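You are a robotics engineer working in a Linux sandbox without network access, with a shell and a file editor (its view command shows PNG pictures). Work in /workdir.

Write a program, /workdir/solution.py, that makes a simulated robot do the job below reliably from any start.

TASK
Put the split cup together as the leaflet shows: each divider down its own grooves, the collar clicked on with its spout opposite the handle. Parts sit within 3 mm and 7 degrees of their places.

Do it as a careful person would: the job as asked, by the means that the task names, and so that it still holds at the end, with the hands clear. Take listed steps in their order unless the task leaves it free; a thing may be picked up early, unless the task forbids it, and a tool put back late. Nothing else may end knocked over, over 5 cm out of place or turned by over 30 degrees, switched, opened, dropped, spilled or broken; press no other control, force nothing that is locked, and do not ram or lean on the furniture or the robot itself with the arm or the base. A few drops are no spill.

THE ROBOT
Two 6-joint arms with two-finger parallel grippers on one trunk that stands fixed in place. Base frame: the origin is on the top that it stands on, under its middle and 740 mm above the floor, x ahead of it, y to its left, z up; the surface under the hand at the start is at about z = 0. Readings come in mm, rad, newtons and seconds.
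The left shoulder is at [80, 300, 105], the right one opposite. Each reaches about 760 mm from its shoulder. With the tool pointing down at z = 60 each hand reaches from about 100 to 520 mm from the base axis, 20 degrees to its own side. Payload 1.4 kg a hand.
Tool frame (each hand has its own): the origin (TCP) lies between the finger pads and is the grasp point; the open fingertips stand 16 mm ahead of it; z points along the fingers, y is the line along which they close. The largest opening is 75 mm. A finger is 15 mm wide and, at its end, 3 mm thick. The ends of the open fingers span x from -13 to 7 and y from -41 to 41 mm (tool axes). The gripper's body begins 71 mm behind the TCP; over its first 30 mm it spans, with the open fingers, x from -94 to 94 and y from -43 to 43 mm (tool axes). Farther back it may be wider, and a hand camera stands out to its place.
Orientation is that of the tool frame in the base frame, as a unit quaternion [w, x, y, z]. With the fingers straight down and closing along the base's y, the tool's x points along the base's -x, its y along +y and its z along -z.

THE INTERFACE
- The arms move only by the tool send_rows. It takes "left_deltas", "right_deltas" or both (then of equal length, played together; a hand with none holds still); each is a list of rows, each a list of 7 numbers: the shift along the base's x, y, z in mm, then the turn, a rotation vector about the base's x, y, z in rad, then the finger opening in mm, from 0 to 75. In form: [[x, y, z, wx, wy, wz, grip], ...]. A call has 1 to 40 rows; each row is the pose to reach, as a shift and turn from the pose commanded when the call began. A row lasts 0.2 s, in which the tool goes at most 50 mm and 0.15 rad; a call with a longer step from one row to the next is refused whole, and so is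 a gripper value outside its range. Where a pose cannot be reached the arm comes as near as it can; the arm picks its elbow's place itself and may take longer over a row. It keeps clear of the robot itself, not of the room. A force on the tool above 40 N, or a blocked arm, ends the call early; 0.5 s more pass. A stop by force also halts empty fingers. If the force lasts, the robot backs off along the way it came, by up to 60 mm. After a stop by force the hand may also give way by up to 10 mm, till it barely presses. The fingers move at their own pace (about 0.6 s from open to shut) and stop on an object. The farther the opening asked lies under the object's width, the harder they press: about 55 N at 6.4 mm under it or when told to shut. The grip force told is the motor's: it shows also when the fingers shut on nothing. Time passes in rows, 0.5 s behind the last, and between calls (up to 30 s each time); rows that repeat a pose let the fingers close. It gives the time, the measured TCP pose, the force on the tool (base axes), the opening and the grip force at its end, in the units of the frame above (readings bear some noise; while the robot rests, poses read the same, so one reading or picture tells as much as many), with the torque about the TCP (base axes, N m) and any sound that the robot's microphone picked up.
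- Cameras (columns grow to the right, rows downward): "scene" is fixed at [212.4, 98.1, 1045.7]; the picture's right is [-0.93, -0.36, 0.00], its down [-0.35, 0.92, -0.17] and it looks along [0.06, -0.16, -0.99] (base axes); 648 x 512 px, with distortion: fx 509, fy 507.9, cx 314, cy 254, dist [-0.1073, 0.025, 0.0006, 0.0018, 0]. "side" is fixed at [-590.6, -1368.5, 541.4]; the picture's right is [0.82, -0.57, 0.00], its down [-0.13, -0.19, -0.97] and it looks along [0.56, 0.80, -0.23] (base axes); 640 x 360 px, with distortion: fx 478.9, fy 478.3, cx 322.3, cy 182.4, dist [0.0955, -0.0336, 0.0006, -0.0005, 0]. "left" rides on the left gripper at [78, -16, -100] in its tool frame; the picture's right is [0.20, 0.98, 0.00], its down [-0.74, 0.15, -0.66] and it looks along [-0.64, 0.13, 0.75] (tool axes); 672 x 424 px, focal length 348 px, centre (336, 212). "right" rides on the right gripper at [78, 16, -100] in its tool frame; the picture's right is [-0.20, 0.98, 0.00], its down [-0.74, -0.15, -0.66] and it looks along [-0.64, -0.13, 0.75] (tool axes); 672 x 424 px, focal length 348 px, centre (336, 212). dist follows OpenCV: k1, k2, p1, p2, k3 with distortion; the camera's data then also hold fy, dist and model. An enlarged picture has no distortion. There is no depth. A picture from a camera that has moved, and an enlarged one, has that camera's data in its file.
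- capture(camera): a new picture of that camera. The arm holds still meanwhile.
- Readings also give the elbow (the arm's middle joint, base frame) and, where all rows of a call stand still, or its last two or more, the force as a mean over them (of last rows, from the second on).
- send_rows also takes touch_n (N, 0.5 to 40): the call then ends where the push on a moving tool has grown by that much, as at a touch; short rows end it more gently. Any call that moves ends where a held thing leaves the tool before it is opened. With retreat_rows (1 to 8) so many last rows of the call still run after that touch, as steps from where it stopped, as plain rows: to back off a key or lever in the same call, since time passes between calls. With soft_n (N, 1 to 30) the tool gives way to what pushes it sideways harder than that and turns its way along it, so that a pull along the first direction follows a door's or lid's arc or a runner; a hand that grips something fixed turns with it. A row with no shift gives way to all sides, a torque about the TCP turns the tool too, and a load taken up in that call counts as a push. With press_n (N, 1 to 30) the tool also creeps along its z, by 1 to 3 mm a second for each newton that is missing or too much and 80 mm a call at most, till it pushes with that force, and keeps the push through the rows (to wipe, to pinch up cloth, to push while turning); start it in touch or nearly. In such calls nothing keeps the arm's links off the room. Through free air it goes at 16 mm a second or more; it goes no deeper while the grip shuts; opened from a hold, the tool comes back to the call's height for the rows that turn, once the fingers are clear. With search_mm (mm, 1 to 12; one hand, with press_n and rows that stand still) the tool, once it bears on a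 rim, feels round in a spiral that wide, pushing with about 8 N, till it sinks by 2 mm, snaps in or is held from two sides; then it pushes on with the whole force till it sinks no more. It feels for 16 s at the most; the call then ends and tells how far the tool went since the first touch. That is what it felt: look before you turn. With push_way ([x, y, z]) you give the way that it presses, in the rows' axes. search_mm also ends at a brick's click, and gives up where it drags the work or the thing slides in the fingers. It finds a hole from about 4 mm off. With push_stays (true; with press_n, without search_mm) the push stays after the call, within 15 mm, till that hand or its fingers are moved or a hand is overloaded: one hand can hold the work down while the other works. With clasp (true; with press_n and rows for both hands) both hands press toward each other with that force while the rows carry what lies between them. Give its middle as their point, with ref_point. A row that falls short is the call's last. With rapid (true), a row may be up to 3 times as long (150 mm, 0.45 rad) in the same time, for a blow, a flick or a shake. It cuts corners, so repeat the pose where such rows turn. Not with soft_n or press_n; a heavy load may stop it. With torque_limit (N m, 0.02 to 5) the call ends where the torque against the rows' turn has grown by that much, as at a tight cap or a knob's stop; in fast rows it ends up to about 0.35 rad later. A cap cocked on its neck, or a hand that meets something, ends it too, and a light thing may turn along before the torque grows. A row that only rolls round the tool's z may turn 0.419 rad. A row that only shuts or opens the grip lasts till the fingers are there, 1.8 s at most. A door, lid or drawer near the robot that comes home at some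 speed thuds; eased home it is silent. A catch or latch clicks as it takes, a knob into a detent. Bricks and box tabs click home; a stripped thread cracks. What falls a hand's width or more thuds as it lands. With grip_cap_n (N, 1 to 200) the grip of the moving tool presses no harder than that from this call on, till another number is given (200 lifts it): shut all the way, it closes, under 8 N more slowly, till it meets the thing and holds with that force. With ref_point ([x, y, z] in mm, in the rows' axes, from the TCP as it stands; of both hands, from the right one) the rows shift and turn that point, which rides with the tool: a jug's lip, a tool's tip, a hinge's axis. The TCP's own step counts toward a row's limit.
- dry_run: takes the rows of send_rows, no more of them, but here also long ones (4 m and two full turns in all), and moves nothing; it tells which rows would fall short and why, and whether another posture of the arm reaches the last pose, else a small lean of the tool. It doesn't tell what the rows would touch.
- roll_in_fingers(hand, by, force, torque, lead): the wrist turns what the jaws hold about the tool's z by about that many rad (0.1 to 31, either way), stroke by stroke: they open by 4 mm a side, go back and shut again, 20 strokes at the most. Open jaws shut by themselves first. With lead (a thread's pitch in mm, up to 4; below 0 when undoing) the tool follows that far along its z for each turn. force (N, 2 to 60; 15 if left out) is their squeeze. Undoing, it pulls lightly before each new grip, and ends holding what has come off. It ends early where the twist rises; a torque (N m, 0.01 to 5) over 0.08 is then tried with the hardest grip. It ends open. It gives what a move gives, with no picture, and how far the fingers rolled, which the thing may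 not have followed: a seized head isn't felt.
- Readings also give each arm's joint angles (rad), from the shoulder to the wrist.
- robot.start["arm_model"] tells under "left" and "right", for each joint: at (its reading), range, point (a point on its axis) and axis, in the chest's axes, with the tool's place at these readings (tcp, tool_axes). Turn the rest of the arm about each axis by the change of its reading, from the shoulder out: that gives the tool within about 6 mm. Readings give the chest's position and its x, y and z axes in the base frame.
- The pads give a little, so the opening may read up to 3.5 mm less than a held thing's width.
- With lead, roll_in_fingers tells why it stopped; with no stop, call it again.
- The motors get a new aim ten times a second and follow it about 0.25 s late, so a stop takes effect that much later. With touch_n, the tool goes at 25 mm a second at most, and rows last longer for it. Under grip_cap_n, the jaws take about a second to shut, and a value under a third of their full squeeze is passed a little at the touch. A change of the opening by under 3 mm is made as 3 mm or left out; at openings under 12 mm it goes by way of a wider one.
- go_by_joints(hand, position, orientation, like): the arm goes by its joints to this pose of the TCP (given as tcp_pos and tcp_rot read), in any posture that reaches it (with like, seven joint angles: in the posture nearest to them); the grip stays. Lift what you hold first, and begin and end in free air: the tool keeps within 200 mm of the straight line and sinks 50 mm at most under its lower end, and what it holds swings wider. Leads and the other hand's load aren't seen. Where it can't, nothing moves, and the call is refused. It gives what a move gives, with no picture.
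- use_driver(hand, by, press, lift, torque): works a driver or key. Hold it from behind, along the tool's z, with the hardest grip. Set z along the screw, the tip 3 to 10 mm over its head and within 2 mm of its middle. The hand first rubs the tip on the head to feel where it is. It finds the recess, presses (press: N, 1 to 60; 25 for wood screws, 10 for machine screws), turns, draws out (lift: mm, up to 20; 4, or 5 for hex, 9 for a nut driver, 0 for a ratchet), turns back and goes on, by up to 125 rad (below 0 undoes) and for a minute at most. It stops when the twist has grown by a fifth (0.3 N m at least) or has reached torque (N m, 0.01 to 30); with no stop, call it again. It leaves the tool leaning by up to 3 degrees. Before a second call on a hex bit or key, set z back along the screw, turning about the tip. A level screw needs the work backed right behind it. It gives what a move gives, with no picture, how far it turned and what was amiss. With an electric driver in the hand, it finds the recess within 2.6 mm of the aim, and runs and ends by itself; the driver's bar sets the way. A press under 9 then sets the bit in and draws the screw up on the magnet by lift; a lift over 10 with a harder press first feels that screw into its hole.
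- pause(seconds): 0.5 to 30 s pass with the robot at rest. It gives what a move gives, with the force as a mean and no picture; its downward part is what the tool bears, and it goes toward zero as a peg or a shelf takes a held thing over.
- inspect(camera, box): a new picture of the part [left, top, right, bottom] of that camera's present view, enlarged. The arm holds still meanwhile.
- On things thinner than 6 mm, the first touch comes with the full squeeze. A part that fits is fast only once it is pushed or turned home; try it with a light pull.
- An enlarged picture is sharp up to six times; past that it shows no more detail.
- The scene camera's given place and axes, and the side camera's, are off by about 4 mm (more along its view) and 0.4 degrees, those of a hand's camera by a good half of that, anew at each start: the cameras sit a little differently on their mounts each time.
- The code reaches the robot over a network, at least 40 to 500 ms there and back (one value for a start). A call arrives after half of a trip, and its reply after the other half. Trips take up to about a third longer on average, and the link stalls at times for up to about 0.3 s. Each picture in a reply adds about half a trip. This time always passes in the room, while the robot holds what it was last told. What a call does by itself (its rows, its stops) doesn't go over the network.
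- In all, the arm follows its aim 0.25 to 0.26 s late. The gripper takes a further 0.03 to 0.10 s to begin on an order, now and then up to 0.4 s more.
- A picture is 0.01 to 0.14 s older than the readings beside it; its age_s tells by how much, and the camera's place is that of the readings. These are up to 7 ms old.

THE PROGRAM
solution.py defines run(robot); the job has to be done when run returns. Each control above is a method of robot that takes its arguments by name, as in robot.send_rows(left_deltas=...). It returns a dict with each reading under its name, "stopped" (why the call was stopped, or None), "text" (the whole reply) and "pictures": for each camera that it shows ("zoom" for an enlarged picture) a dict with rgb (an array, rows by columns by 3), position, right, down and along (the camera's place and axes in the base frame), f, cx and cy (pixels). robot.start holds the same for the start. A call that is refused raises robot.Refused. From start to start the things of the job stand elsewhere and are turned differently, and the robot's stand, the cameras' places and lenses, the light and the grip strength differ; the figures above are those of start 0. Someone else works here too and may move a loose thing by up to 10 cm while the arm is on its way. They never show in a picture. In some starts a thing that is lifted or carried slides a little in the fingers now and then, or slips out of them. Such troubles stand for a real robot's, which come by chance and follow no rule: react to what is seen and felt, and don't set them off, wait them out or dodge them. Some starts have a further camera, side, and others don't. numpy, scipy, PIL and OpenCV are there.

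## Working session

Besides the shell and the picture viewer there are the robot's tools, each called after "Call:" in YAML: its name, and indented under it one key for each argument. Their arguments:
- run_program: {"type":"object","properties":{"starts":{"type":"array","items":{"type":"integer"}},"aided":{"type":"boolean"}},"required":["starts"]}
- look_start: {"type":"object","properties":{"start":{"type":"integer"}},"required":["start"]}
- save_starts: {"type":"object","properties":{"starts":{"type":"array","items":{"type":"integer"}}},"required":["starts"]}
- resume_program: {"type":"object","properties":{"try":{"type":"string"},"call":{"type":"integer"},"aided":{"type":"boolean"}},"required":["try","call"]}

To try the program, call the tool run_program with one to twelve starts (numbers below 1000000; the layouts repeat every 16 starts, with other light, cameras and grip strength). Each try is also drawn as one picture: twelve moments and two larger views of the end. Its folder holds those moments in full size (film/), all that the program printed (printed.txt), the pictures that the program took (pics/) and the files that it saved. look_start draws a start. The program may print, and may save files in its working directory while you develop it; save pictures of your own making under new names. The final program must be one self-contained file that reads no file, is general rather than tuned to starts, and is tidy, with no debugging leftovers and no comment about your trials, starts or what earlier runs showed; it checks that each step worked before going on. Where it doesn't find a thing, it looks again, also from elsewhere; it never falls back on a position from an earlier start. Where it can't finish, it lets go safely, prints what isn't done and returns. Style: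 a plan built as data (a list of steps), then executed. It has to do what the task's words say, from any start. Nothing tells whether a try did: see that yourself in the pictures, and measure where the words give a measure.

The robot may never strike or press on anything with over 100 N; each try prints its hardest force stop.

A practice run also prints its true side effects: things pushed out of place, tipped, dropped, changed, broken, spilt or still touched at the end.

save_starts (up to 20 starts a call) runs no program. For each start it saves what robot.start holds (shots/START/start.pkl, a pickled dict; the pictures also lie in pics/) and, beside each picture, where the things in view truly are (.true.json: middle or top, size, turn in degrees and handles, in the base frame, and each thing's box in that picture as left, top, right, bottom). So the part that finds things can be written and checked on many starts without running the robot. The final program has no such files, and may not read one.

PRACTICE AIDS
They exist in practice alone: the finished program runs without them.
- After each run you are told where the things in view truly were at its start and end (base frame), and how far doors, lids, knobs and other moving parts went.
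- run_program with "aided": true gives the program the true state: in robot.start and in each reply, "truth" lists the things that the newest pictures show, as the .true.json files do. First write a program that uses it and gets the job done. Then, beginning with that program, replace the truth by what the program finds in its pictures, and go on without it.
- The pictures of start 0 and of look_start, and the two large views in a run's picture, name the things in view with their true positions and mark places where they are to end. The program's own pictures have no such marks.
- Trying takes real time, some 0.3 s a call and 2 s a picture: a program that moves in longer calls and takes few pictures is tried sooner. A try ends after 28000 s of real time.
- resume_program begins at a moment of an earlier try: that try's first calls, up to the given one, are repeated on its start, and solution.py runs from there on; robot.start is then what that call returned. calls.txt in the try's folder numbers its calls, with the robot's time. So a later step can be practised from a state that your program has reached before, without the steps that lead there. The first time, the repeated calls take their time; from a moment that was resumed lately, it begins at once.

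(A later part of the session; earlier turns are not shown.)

```bash
cd /workdir; ls; wc -l src/*.py exp/*.py tools/*
```

```text
exp
pics
runs
shots
solution.py
src
start0
tools
v
   74 src/a_geom.py
   98 src/b_shape.py
  199 src/c_view.py
   85 src/d_parts.py
  242 src/e_arm.py
  107 src/f_room.py
   91 src/g_find.py
  166 src/h_bench.py
  265 src/i_job.py
   50 exp/base.py
   86 exp/debug.py
   17 exp/e1.py
   39 exp/e2.py
   27 exp/e3.py
   26 exp/e4.py
   22 exp/e5.py
   13 exp/e6.py
   18 exp/e7.py
   52 exp/kin.py
    3 tools/build.sh
   23 tools/cupfit.py
  118 tools/dev.py
   16 tools/mont.py
   34 tools/parts.py
   20 tools/plan_test.py
 1891 total
```

```bash
cd /workdir; cat src/a_geom.py src/b_shape.py src/c_view.py
```

```text
"""Puts the split cup together: dividers, handle, collar and comb, in the leaflet's order."""
import copy
import itertools
from collections import namedtuple

import cv2
import numpy as np
from scipy.spatial import ConvexHull
from scipy.spatial.transform import Rotation

# ---------------------------------------------------------------- poses (4 x 4, mm)


def turn(vector):
    return cv2.Rodrigues(np.asarray(vector, float))[0]


def turn_of(matrix):
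    return Rotation.from_matrix(matrix).as_rotvec()


def pose(place=(0, 0, 0), axes=None):
    result = np.eye(4)
    result[:3, 3] = place
    if axes is not None:
        result[:3, :3] = axes
    return result


def upright(x, y, z, yaw):
    return pose((x, y, z), turn((0, 0, yaw)))


def inv(frame):
    return pose(-frame[:3, :3].T @ frame[:3, 3], frame[:3, :3].T)


def apply(frame, points):
    return np.asarray(points, float) @ frame[:3, :3].T + frame[:3, 3]


def yaw_of(frame):
    return np.arctan2(frame[1, 0], frame[0, 0])


def tilt_of(frame):
    return np.arccos(np.clip(frame[2, 2], -1, 1))


def wrap(angle):
    return (angle + np.pi) % (2 * np.pi) - np.pi


def unit(vectors):
    return vectors / np.maximum(np.linalg.norm(vectors, axis=-1, keepdims=True), 1e-9)


def gap(first, second):
    """Shift and turn that lead from the first pose to the second."""
    return second[:3, 3] - first[:3, 3], turn_of(second[:3, :3] @ first[:3, :3].T)


def moved(frame, shift=(0, 0, 0), spin=(0, 0, 0)):
    return pose(frame[:3, 3] + shift, turn(spin) @ frame[:3, :3])


def flattened(frame):
    return upright(*frame[:2, 3], 0, yaw_of(frame))


def heading(angle):
    return np.array([np.cos(angle), np.sin(angle)])


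# ---------------------------------------------------------------- edge models


def box(xs, ys, zs):
    return np.array([(x, y, z) for x in xs for y in ys for z in zs], float)


def mirrored(points, axis):
    result = np.array(points, float)
    result[:, axis] *= -1
    return result


def ring_pieces(inner, outer, zs, count=24):
    angles = np.linspace(0, 2 * np.pi, count + 1)
    inner = inner / np.cos(np.pi / count)
    return [np.array([(r * np.cos(a), r * np.sin(a), z) for r in (inner, outer) for a in pair for z in zs])
            for pair in zip(angles, angles[1:])]


def circle(radius, z, count=72):
    angles = np.linspace(0, 2 * np.pi, count + 1)
    return np.c_[radius * np.cos(angles), radius * np.sin(angles), np.full(count + 1, z)]


class Solid:
    """A union of convex pieces, for telling what it contains and what it hides."""

    def __init__(self, pieces):
        self.pieces = [np.asarray(piece, float) for piece in pieces]
        planes = [np.unique(ConvexHull(piece).equations.round(5) + 0.0, axis=0) for piece in self.pieces]
        self.planes = np.vstack(planes).astype(np.float32)
        self.first = np.cumsum([0] + [len(p) for p in planes[:-1]])

    def heights(self, points):
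        return np.asarray(points, np.float32) @ self.planes[:, :3].T + self.planes[:, 3]

    def distance(self, points):
        return np.maximum.reduceat(self.heights(points), self.first, axis=1).min(axis=1)

    def hides(self, points, eye, margin=-0.08):
        start, end = self.heights(points) - margin, self.heights([eye]) - margin
        rate = end - start
        crossing = -start / np.where(np.abs(rate) < 1e-6, 1e-6, rate)
        enters = np.maximum.reduceat(np.where(rate <= -1e-6, crossing, 0), self.first, axis=1)
        leaves = np.minimum.reduceat(np.where(rate > -1e-6, crossing, 1), self.first, axis=1)
        return (np.minimum(leaves, 1) > np.maximum(enters, 0)).any(axis=1)


def hull_edges(piece):
    hull = ConvexHull(piece)
    for face, corners in enumerate(hull.simplices):
        for k, other in enumerate(hull.neighbors[face]):
            if other > face and hull.equations[face, :3] @ hull.equations[other, :3] < 0.985:
                yield piece[np.delete(corners, k)]


def spaced(edges, spacing):
    points, ways = [np.zeros((0, 3))], [np.zeros((0, 3))]
    for a, b in edges:
        count = int(round(np.linalg.norm(b - a) / spacing))
        points.append(a + np.outer((np.arange(count) + 0.5) / max(count, 1), b - a))
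        ways.append(np.tile(unit(b - a), (count, 1)))
    return np.vstack(points), np.vstack(ways)


class Shape:
    """Points along the edges of a part. Pieces give edges and hide; fillers only hide; lines only show."""

    def __init__(self, pieces=(), lines=(), fillers=(), spacing=2.0):
        self.solid = Solid([*pieces, *fillers])
        points, ways = spaced([edge for piece in self.solid.pieces[:len(pieces)] for edge in hull_edges(piece)], spacing)
        keep = self.sharp(points, ways)
        more, more_ways = spaced([pair for line in lines for pair in zip(line, line[1:])], spacing)
        outside = self.solid.distance(more) > -0.1 if len(more) else []
        self.points = np.vstack([points[keep], more[outside]])
        self.ways = np.vstack([ways[keep], more_ways[outside]])
        self.middle = (self.points.min(axis=0) + self.points.max(axis=0)) / 2
        self.bulk = self.points[ConvexHull(self.points).vertices]

    def joined(self, others):
        """This shape with others, given with their poses in its frame."""
        whole = copy.copy(self)
        whole.solid = Solid(self.solid.pieces + [apply(at, piece) for shape, at in others for piece in shape.solid.pieces])
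        whole.points = np.vstack([self.points, *[apply(at, shape.points) for shape, at in others]])
        whole.ways = np.vstack([self.ways, *[shape.ways @ at[:3, :3].T for shape, at in others]])
        return whole

    def sharp(self, points, ways):
        """Drops what lies inside the part or on a seam between two of its pieces."""
        across = unit(np.cross(ways, (0.31, 0.53, 0.79)))
        up = np.cross(ways, across)
        angles = np.linspace(0, 2 * np.pi, 36, endpoint=False)
        filled = np.mean([self.solid.distance(points + 0.25 * (np.cos(a) * across + np.sin(a) * up)) < 1e-3
                          for a in angles], axis=0)
        return (np.abs(filled - 0.5) > 0.04) & (filled < 0.9)


# ---------------------------------------------------------------- pictures and fitting


class View:
    """A picture with its camera."""

    def __init__(self, picture):
        self.rgb = np.ascontiguousarray(picture['rgb'])
        axes = np.array([picture['right'], picture['down'], picture['along']], float).T
        self.frame = pose(picture['position'], Rotation.from_matrix(axes).as_matrix())
        self.focal = np.array([picture['f'], picture.get('fy', picture['f'])])
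        self.centre = np.array([picture['cx'], picture['cy']]) - PIXEL_MIDDLE
        self.dist = np.array(picture.get('dist', np.zeros(5)), float)
        self.size = np.array(self.rgb.shape[1::-1])
        self.tones = cv2.GaussianBlur(self.rgb.astype(np.float32) + 10, (0, 0), 0.8)

    @property
    def eye(self):
        return self.frame[:3, 3]

    def project(self, points):
        local = apply(inv(self.frame), points)
        flat = local[..., :2] / np.maximum(local[..., 2:], 1.0)
        if self.dist.any():
            k1, k2, p1, p2, k3 = self.dist
            x, y = flat[..., 0], flat[..., 1]
            r2 = np.minimum(x * x + y * y, 1.2)
            gain = 1 + r2 * (k1 + r2 * (k2 + r2 * k3))
            flat = np.stack([x * gain + 2 * p1 * x * y + p2 * (r2 + 2 * x * x),
                             y * gain + p1 * (r2 + 2 * y * y) + 2 * p2 * x * y], axis=-1)
        return flat * self.focal + self.centre

    def on_level(self, pixels, z):
        """Where the rays through these pixels meet the height z."""
        flat = (np.asarray(pixels, float).reshape(-1, 2) - self.centre) / self.focal
        flat = cv2.undistortPoints(flat[:, None], np.eye(3), self.dist)[:, 0]
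        rays = np.c_[flat, np.ones(len(flat))] @ self.frame[:3, :3].T
        return self.eye + rays * ((z - self.eye[2]) / rays[:, 2:])

    def within(self, pixels, margin=0):
        return ((pixels >= margin) & (pixels <= self.size - 1 - margin)).all(axis=-1)

    def scale(self, point):
        """Pixels to a millimetre at that point."""
        return self.focal[0] / max((point - self.eye) @ self.frame[:3, 2], 1.0)


PIXEL_MIDDLE = 0.5
TONE_GAIN = 115.0


def sample(image, pixels):
    pixels = pixels.astype(np.float32)
    return cv2.remap(image, pixels[..., 0], pixels[..., 1], cv2.INTER_LINEAR, borderMode=cv2.BORDER_REPLICATE)


def outline(view, shape, frame, covers=()):
    """The edge points of a shape that the view shows: their indices, pixels and normals in the picture."""
    points = apply(frame, shape.points)
    pixels = view.project(points)
    ways = view.project(points + shape.ways @ frame[:3, :3].T * 0.1) - pixels
    lengthwise = np.linalg.norm(ways, axis=1) > 0.025 * view.scale(apply(frame, shape.middle))
    seen = np.flatnonzero(view.within(pixels, 3) & lengthwise)
    for solid, place, margin in [(shape.solid, frame, -0.08), *covers]:
        if len(seen):
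            seen = seen[~solid.hides(apply(inv(place), points[seen]), apply(inv(place), view.eye), margin)]
    ways = unit(ways[seen])
    return seen, pixels[seen], np.c_[-ways[:, 1], ways[:, 0]]


def edge_weights(view, shape, frame, seen):
    """Edges on the silhouette count fully. Creases within it may hardly show, and count little."""
    eye, points = apply(inv(frame), view.eye), shape.points[seen]
    aside = 0.4 * unit(np.cross(points - eye, shape.ways[seen]))
    inside = [shape.solid.hides(eye + 1.5 * (points + side - eye), eye, 0) for side in (aside, -aside)]
    return np.where(inside[0] & inside[1], 0.25, 1.0)


def edges_across(view, pixels, normals, reach):
    """Offsets and strengths of the steps in colour along each normal."""
    offsets = np.arange(-reach - 2, reach + 3, dtype=np.float32)
    along = np.c_[normals[:, 1], -normals[:, 0]]
    lines = pixels[:, None] + offsets[None, :, None] * normals[:, None]
    profile = np.mean([sample(view.tones, lines + k * along[:, None]) for k in (-3, -1.5, 0, 1.5, 3)], axis=0)
    steps = (profile[:, 2:] - profile[:, :-2]) / 2
    slope, contrast = np.linalg.norm(steps, axis=2), np.linalg.norm(steps / profile[:, 1:-1], axis=2)[:, 1:-1] * TONE_GAIN
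    before, here, after = slope[:, :-2], slope[:, 1:-1], slope[:, 2:]
    peak = (here > before) & (here >= after)
    fine = 0.5 * (before - after) / np.minimum(before - 2 * here + after, -1e-6)
    strength = np.where(peak, contrast ** 2 / (contrast ** 2 + EDGE_CONTRAST ** 2), 0)
    return offsets[2:-2] + np.where(peak, fine, 0), strength ** 2


EDGE_CONTRAST = 3.0


def fit(views, shape, frame, spread, covers=(), blur=(2.0, 1.0, 0.5, 0.3), prior=None):
    """Moves a shape onto the edges in the views. Spread is how far it may lie from the prior pose: along
    x, y, z in mm and about them in rad. Blur is the stages' tolerance in mm. Gives the pose and the share
    of its edges that were found."""
    prior = frame if prior is None else prior
    stiffness = np.diag(1 / np.square(spread))
    share = 0.0
    for width in blur:
        found = []
        for view in views:
            seen, pixels, normals = outline(view, shape, frame, covers)
            if len(seen) > 8:
                sigma = max(width * view.scale(apply(frame, shape.middle)), 0.7)
                offsets, strength = edges_across(view, pixels, normals, int(3 * sigma + 2))
                found.append((view, shape.points[seen], pixels, normals, sigma, offsets, strength,
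                              edge_weights(view, shape, frame, seen)))
        if not found:
            return frame, 0.0
        for _ in range(8):
            middle = apply(frame, shape.middle)
            pull = np.r_[apply(prior, shape.middle) - middle, gap(frame, prior)[1]]
            matrix, vector, shares = stiffness.copy(), stiffness @ pull, []
            for view, local, pixels, normals, sigma, offsets, strength, worth in found:
                points = apply(frame, local)
                now = view.project(points)
                misses = offsets - ((now - pixels) * normals).sum(axis=1)[:, None]
                weights = strength * np.exp(-0.5 * (misses / sigma) ** 2)
                total = weights.sum(axis=1)
                trust = total / (total + 0.1)
                miss = (weights * misses).sum(axis=1) / np.maximum(total, 1e-9)
                rates = np.stack([((view.project(points + 0.01 * axis) - now) * normals).sum(axis=1) * 100
                                  for axis in np.eye(3)], axis=1)
                rates = np.c_[rates, np.cross(points - middle, rates)]
                weighted = rates * (worth * trust / (2 * sigma ** 2))[:, None]
                matrix += weighted.T @ rates
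                vector += weighted.T @ miss
                shares.append((worth @ trust, worth.sum()))
            step = np.linalg.solve(matrix, vector)
            frame = pose(middle + step[:3], turn(step[3:])) @ pose(-middle) @ frame
            share = np.divide(*np.sum(shares, axis=0))
    return frame, share


BEARINGS = 12


def edge_maps(view, shrink, slack):
    """For each bearing of a normal, how much each spot of the shrunk picture looks like such an edge."""
    tones = cv2.resize(np.log(view.tones) * TONE_GAIN, None, fx=1 / shrink, fy=1 / shrink, interpolation=cv2.INTER_AREA)
    dx, dy = (cv2.Sobel(tones, cv2.CV_32F, *order) / 8 for order in ((1, 0), (0, 1)))
    xx, xy, yy = (cv2.GaussianBlur((a * b).sum(axis=2), (0, 0), 0.7) for a, b in ((dx, dx), (dx, dy), (dy, dy)))
    power, bearing = np.hypot(xx - yy, 2 * xy), np.arctan2(2 * xy, xx - yy)
    strength = power / (power + EDGE_CONTRAST ** 2)
    maps = [strength * np.cos(bearing - 2 * np.pi * k / BEARINGS).clip(0) ** 3 for k in range(BEARINGS)]
    maps = [cv2.GaussianBlur(m, (0, 0), slack) for m in maps]
    return [m - 0.7 * cv2.GaussianBlur(m, (0, 0), 4 * slack + 3) for m in maps]


def search(view, shape, frames, reach, covers=(), grain=1.5, best=4):
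    """Slides each guess over the picture by up to reach mm. Gives the best as (score, guess, from, to),
    the last two being the pixels of the shape's middle."""
    scale = view.scale(apply(frames[0], shape.middle))
    shrink = max(1.0, scale * grain / 1.5)
    span = int(reach * scale / shrink) + 1
    maps = [np.pad(m, span + 1) for m in edge_maps(view, shrink, max(0.8, 0.6 * grain * scale / shrink))]
    results = []
    for frame in frames:
        _, pixels, normals = outline(view, shape, frame, covers)
        if len(pixels) < 20:
            continue
        every = len(pixels) // 500 + 1
        spots = np.round((pixels[::every] + 0.5) / shrink - 0.5).astype(int) + 1
        bins = np.round(np.arctan2(normals[::every, 1], normals[::every, 0]) / np.pi * BEARINGS).astype(int) % BEARINGS
        weights = np.bincount(bins, minlength=BEARINGS).clip(3) ** -0.5
        score = np.zeros((2 * span + 1, 2 * span + 1), np.float32)
        for (u, v), k in zip(spots, bins):
            score += weights[k] * maps[k][v:v + 2 * span + 1, u:u + 2 * span + 1]
        score /= weights[bins].sum()
        start = view.project(apply(frame, shape.middle))
        for _ in range(2):
            v, u = np.unravel_index(score.argmax(), score.shape)
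            results.append((float(score[v, u]), frame, start, start + (np.array([u, v]) - span) * shrink))
            cv2.circle(score, (int(u), int(v)), 4, -1, -1)
    return sorted(results, key=lambda result: -result[0])[:best]


def swung(view, frame, start, end):
    """The pose turned about the camera so that what showed at one pixel shows at the other."""
    a, b = (unit(view.on_level(pixel, view.eye[2] - 1)[0] - view.eye) for pixel in (start, end))
    return pose(view.eye, turn(np.cross(a, b))) @ pose(-view.eye) @ frame


def rolled(view, frame, middle, angle):
    return pose(view.eye, turn(unit(middle - view.eye) * angle)) @ pose(-view.eye) @ frame


def sighted(view, shape, guesses, reach, spread, covers=()):
    """The best pose in space for a shape near the guesses, and the share of its edges found there."""
    results = [fit([view], shape, swung(view, guess, start, end), spread, covers)
               for _, guess, start, end in search(view, shape, guesses, reach, covers, best=3)]
    return max([(guesses[0], 0.0), *results], key=lambda result: result[1])
```

```bash
cd /workdir; cat src/d_parts.py src/e_arm.py
```

```text
# ---------------------------------------------------------------- the parts, each in its own frame
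# Origins lie at the foot. In the finished cup all x axes point from the handle to the spout.

GROOVE_PITCH = 17.0
RIM = 95.0


def both_sides(pieces, axis=1):
    return [side for piece in pieces for side in (piece, mirrored(piece, axis))]


def cup_shape():
    ribs = []
    for groove, end in ((0, 44.2), (1, 40.65), (-1, 40.65), (2, 29.4), (-2, 29.4)):
        for side in (-1, 1):
            wall = np.sqrt(51.4 ** 2 - (groove * GROOVE_PITCH + side * 3.25) ** 2)
            profile = ((2, 5.2), (4.5, 5.2), (2, 87.3), (4.5, 91.3))
            ribs.append(np.array([(x, groove * GROOVE_PITCH + side * y, z) for x in (end, wall) for y, z in profile]))
    neck = np.vstack([box((-52, -58.2), (-3.5, 3.5), (20, 90.1)), box((-52, -58.2), (-1, 1), (94.8,))])
    head = np.vstack([box((-58.1, -62.2), (-8, 8), (20, 74.2)), box((-59, -61.2), (-4, 4), (82,))])
    stop = box((-52, -68.1), (-12, 12), (14.9, 19.9))
    return Shape([*both_sides(ribs, 0), neck, head, stop],
                 [circle(53.1, RIM), circle(50, RIM), circle(53.1, 2)], spacing=3.0)


def plate(corners, thickness):
    return np.array([(side * x, y, z) for x, z in corners for side in (-1, 1) for y in (-thickness / 2, thickness / 2)])


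def divider_shape(half):
    return Shape([plate(((half - 3, 0), (half, 4), (half, 84)), 2.9),
                  plate(((15, 84), (15, 105), (14.1, 107.1), (12, 108)), 2.9)], spacing=1.5)


def rack_shape():
    bounds = [-100, *[slot + side * 2.1 for slot in RACK_SLOTS for side in (-1, 1)], 100]
    blocks = [box((-59.6, 59.6), bounds[k:k + 2], (8, 26.8)) for k in range(0, len(bounds), 2)]
    return Shape([box((-59.6, 59.6), (-100, 100), (0, 8)), *blocks], spacing=3.0)


def handle_shape():
    channel = both_sides([box((19.9, 28), (8.9, 12), (0, 61.9)), box((25.3, 28), (4.2, 8.9), (0, 61.9))])
    bars = [box((-14.1, 16), (-8.7, 8.7), zs) for zs in ((0.3, 9), (52, 60.7))]
    return Shape([box((16, 19.9), (-12, 12), (0, 61.9)), *channel, *bars,
                  box((-27.5, -14.1), (-8.7, 8.7), (0.3, 60.7))], spacing=1.5)


def collar_shape():
    wall = box((44.3, 71.9), (20, 23), (14, 27.9))
    nose = np.vstack([box((71.9,), (20, 23), (14, 27.9)), box((90,), (8.9, 12), (14, 18))])
    floor = np.array([(x, side * y, z) for x, y in ((50, 23), (71.9, 23), (90, 12)) for side in (-1, 1) for z in (11, 14)])
    profile = ((3, 14), (5.5, 14), (3, 24.8), (5.5, 27.9), (4.8, 27.9))
    ribs = [np.array([(62 + side * x, y, z) for y in (16.5, 20) for x, z in profile]) for side in (-1, 1)]
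    top = circle(58, 14)
    lines = [top[5:34], top[39:68], circle(58, 0), circle(45, 14), circle(45, 11)]
    fillers = ring_pieces(45.1, 57.9, (11, 14)) + ring_pieces(54, 57.9, (0, 11))
    return Shape([floor, box((-67, -55), (-12, 12), (11, 14)), *both_sides([wall, nose, *ribs])], lines, fillers)


def comb_shape():
    return Shape([box((-2.5, 2.5), (-19.5, 19.5), (0, 32))], spacing=1.0)


def holder_shape():
    return Shape([box((-16.2, 16.2), (-25.2, 25.2), (0, 8)), *both_sides([box((3.2, 16.2), (-25.2, 25.2), (8, 19.2))], 0)],
                 spacing=1.5)


def leaflet_shape():
    return Shape([np.vstack([box((-210, 210), (-96, -94), (1,)), box((-210, 210), (54, 56), (262,))])], spacing=8.0)


def hand_solid(opening):
    """Fingers and body in the tool frame."""
    tip, kink, root = box((-7, 7), (0, 3), (16,)), box((-18, 8), (0, 7.5), (-8,)), box((-55, 8), (0, 25), (-57,))
    finger = [np.vstack([tip, kink]), np.vstack([kink, root]), box((-55, 10), (0, 25), (-57, -72))]
    return Solid([*both_sides([piece + (0, opening / 2, 0) for piece in finger]),
                  box((-50, 10), (-94, 94), (-62, -100))])


RACK_SLOTS = (-84, -42, 0, 42, 84)
CUP, RACK, HANDLE, COLLAR = cup_shape(), rack_shape(), handle_shape(), collar_shape()
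COMB, HOLDER, LEAFLET = comb_shape(), holder_shape(), leaflet_shape()
DIVIDERS = {'purple': divider_shape(49), 'teal': divider_shape(45.5), 'pink': divider_shape(34.5)}

# ---------------------------------------------------------------- the arms

JOINTS = [0, 1, 3, 4, 5, 6]
FRICTION_LAG = np.array([5, 9, 10, 7, 6, 7]) * 1e-3
OPEN = 75.0
FINGERTIP_BALLS = slice(9, 15)
DOWN = np.diag([-1.0, 1.0, -1.0])


class Trouble(Exception):
    """A step did not work."""


class Dropped(Trouble):
    """The hand has lost what it held."""


def hand_axes(yaw, pitch):
    """Fingers down, then leaning by pitch toward the heading yaw."""
    return turn((0, 0, yaw)) @ turn((0, -pitch, 0)) @ DOWN


def between(first, second, count):
    shift, spin = gap(first, second)
    return [moved(first, shift * k / count, spin * k / count) for k in range(1, count + 1)]


class Arm:
    """One arm. 'Read' poses are the motors'; 'true' poses have the error that the cameras have shown added."""

    def __init__(self, robot, side):
        self.robot, self.side = robot, side
        start = robot.start
        model, chest = start['arm_model'][side], np.array(start['chest position'])
        self.zero = np.array(model['at'])[JOINTS]
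        self.limits = np.array(model['range'])[JOINTS]
        self.pivots = np.array(model['point'])[JOINTS] + chest
        self.axes = unit(np.array(model['axis'])[JOINTS])
        self.zero_tool = pose(model['tcp'] + chest, Rotation.from_matrix(np.array(model['tool_axes']).T).as_matrix())
        self.base = self.pivots[0, :2]
        self.joints = self.zero
        self.note(start)
        self.aim = self.read
        self.camera = View(start['pictures'][side])
        self.mount = inv(self.read) @ self.camera.frame
        self.opening = min(self.width, OPEN)
        self.load = np.zeros((0, 3))
        self.lag, self.bias = np.zeros(6), np.zeros(6)
        self.error = np.zeros(15)
        self.doubt = np.diag(np.square([0.02, 0.02, 0.02, 0.05, 0.03, 0.03, 3, 3, 3, 12, 12, 8, 0.01, 0.01, 0.01]))
        self.learned_at = None

    # -- kinematics

    def links(self, joints):
        """How each link has moved from the model's posture, for a list of postures."""
        joints = np.atleast_2d(joints)
        chain, result = np.tile(np.eye(4), (len(joints), 1, 1)), []
        for k in range(6):
            cross = np.cross(np.eye(3), self.axes[k])
            angle = (joints[:, k] - self.zero[k])[:, None, None]
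            step = np.tile(np.eye(4), (len(joints), 1, 1))
            step[:, :3, :3] += np.sin(angle) * cross + (1 - np.cos(angle)) * (cross @ cross)
            step[:, :3, 3] = self.pivots[k] - step[:, :3, :3] @ self.pivots[k]
            chain = chain @ step
            result.append(chain)
        return np.stack(result, axis=1)

    def tools(self, joints):
        return self.links(joints)[:, -1] @ self.zero_tool

    def rates(self, joints):
        """The tool's pose and its Jacobian."""
        links = self.links(joints)[0]
        tool = links[-1] @ self.zero_tool
        axes = np.einsum('kij,kj->ki', links[:, :3, :3], self.axes)
        pivots = np.einsum('kij,kj->ki', links[:, :3, :3], self.pivots) + links[:, :3, 3]
        return tool, np.vstack([np.cross(axes, tool[:3, 3] - pivots).T, axes.T])

    def solve(self, read, seed=None):
        """Joint angles for a read pose, or None."""
        if seed is None:
            ways = [tool[:2, 3] - self.base - 100 * tool[:2, 2] for tool in (read, self.zero_tool)]
            swing = np.arctan2(*ways[0][::-1]) - np.arctan2(*ways[1][::-1])
            seed = np.array([self.zero[0] + wrap(swing) * np.sign(self.axes[0, 2]), 0.3, 1.4, 1.2, 1.57, 0])
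        joints, weights = np.array(seed, float), np.array([1, 1, 1, 200, 200, 200])
        for _ in range(30):
            tool, jacobian = self.rates(joints)
            miss, jacobian = np.concatenate(gap(tool, read)) * weights, jacobian * weights[:, None]
            if np.abs(miss).max() < 0.02:
                return joints
            step = np.linalg.solve(jacobian.T @ jacobian + 50 * np.eye(6), jacobian.T @ miss)
            joints += step * min(1, 0.6 / np.abs(step).max())
        return None

    def room(self, joints):
        """How far the nearest joint is from its end."""
        return np.minimum(joints - self.limits[:, 0], self.limits[:, 1] - joints).min()

    def posture(self, true, seed=None, room=0.04):
        """Joint angles that bring the hand to a true pose, or None."""
        joints = self.solve(true, seed) if seed is None else seed
        for _ in range(2):
            if joints is not None:
                offset = self.error_rates(joints) @ self.error
                joints = self.solve(moved(true, -offset[:3], -offset[3:]), joints)
        return joints if joints is not None and self.room(joints) >= room else None

    # -- the error of the readings

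    def error_rates(self, joints):
        tool, jacobian = self.rates(joints)
        return np.hstack([jacobian, np.vstack([tool[:3, :3], np.zeros((3, 3))]), np.eye(6)])

    @property
    def frame(self):
        """The true pose of the hand."""
        offset = self.error_rates(self.joints) @ self.error
        return moved(self.read, offset[:3], offset[3:])

    def way_since_learning(self):
        if self.learned_at is None:
            return 1.5
        shift, spin = gap(self.learned_at, self.read)
        return min(np.linalg.norm(shift) / 200 + np.linalg.norm(spin), 1.5)

    def learn(self, true):
        """Takes in that the hand was seen to be at this pose."""
        self.doubt[9:, 9:] += np.diag(np.square([2.5] * 3 + [0.008] * 3)) * (0.3 + self.way_since_learning())
        rates = self.error_rates(self.joints)
        noise = np.diag(np.square([0.1] * 3 + [0.0005] * 3))
        gain = self.doubt @ rates.T @ np.linalg.inv(rates @ self.doubt @ rates.T + noise)
        self.error += gain @ (np.concatenate(gap(self.read, true)) - rates @ self.error)
        self.doubt -= gain @ rates @ self.doubt
        self.learned_at = self.read

    # -- the room that the arm takes

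    def balls(self, joints, opening=None):
        """Centres, for each posture, and radii of balls that cover the arm, the hand and its load."""
        links = self.links(joints)
        ends = np.einsum('nkij,kj->nki', links[..., :3, :3], self.pivots) + links[..., :3, 3]
        centres = [ends[:, k] + (ends[:, k + 1] - ends[:, k]) * share
                   for k, shares in ((1, (0.4, 0.7)), (2, (0, 0.25, 0.5, 0.75)), (3, (0, 1)), (4, (1,))) for share in shares]
        half = (self.opening if opening is None else opening) / 2
        finger = [(0, half + 1, 11, 7), (-3, half + 3, -3, 11), (-8, half + 6, -20, 15), (-8, half + 10, -42, 18),
                  (-35, half + 10, -50, 22), (0, 28, -78, 30), (-28, 28, -78, 28)]
        camera = self.mount[:3, 3]
        fingers = [side for ball in finger for side in (ball, mirrored([ball], 1)[0])]
        hand = np.array([*fingers, (0, 0, -115, 40), (*camera, 20), (45, camera[1] / 2, -112, 15)])
        local = np.vstack([hand[:, :3], self.load])
        offset = self.error_rates(np.atleast_2d(joints)[-1]) @ self.error
        tools = links[:, -1] @ self.zero_tool
        held = local @ (turn(offset[3:]) @ tools[:, :3, :3]).transpose(0, 2, 1) + tools[:, None, :3, 3] + offset[:3]
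        radii = np.r_[[45, 45, 55, 50, 50, 50, 48, 42, 40], hand[:, 3], np.zeros(len(self.load))]
        return np.concatenate([np.stack(centres, axis=1), held], axis=1), radii

    # -- moving

    def note(self, reply):
        w, x, y, z = reply[self.side + '_tcp_rot']
        self.read = pose(reply[self.side + '_tcp_pos'], Rotation.from_quat([x, y, z, w]).as_matrix())
        joints = np.array(reply[self.side + '_joint angles'])[JOINTS]
        exact = self.solve(self.read, joints)
        self.joints = joints if exact is None else exact
        self.width = reply[self.side + '_width']
        self.force = np.array(reply[self.side + '_force'])

    def rows(self, aims):
        return {self.side + '_deltas': [[*map(float, np.concatenate(gap(self.aim, aim))), float(self.opening)]
                                        for aim in aims]}

    def send(self, aims, **limits):
        """Plays commanded poses. Gives the last reply."""
        steps = []
        for aim in aims:
            last = steps[-1] if steps else self.aim
            shift, spin = gap(last, aim)
            steps += between(last, aim, int(max(np.linalg.norm(shift) / 48, np.linalg.norm(spin) / 0.145)) + 1)
        for first in range(0, len(steps), 40):
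            chunk = steps[first:first + 40]
            reply = self.robot.send_rows(**self.rows(chunk), **limits)
            self.note(reply)
            self.aim = chunk[-1]
            if reply['stopped'] or 'out of reach' in reply['text']:
                self.aim, self.lag, self.bias = self.read, np.zeros(6), np.zeros(6)
                break
        if len(self.load) and self.width < 0.5:
            raise Dropped('the fingers are empty')
        return reply

    def follow(self, path, **limits):
        """Runs through postures, leading each joint by what its friction holds it back."""
        aims, last = [], self.joints
        for joints in path:
            self.lag = np.clip(self.lag + 6 * (joints - last), -FRICTION_LAG, FRICTION_LAG)
            aims.append(joints + self.lag + self.bias)
            last = joints
        return self.send(self.tools(np.array(aims)), **limits)

    def follow_free(self, path, gain=0.5):
        """The same in free air, where it has to arrive."""
        reply = self.follow(path)
        if reply['stopped'] or 'out of reach' in reply['text']:
            raise Trouble(f"the {self.side} arm stopped short: {reply['stopped'] or 'out of reach'}")
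        self.bias = np.clip(self.bias + gain * (path[-1] - self.joints), -0.03, 0.03)
        return reply

    def line(self, goal, step):
        """Postures along the straight way to a true pose."""
        shift, spin = gap(self.frame, goal)
        count = int(max(np.linalg.norm(shift) / step, np.linalg.norm(spin) / 0.1)) + 1
        path = [self.joints]
        for waypoint in between(self.frame, goal, count):
            path.append(self.posture(waypoint, path[-1], room=0.015))
            if path[-1] is None:
                raise Trouble(f'the {self.side} arm cannot reach there')
        return path[1:]

    def glide(self, goal, step=10.0):
        return self.follow_free(self.line(goal, step), gain=0.3)

    def ease(self, goal, back, points, within, tries=5):
        """Brings points of the tool exactly to their places. The hand backs off and comes in the same way
        each time, so that friction repeats and can be aimed off for."""
        end = self.posture(goal, self.joints, room=0.015)
        start = self.posture(moved(goal, back), self.joints, room=0.0)
        if end is None or start is None:
            raise Trouble(f'the {self.side} arm cannot reach there')
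        run_up = np.copysign(np.maximum(np.abs(start - end), 1.5 * FRICTION_LAG), start - end)
        for _ in range(tries):
            self.follow_free([end + share * run_up for share in (1, 1, 0.6, 0.3, 0)], gain=0.9)
            miss = np.linalg.norm(apply(self.frame, points) - apply(goal, points), axis=1).max()
            if miss < within:
                break
        return miss

    def grip(self, opening):
        self.opening = opening
        self.send([self.aim])
```

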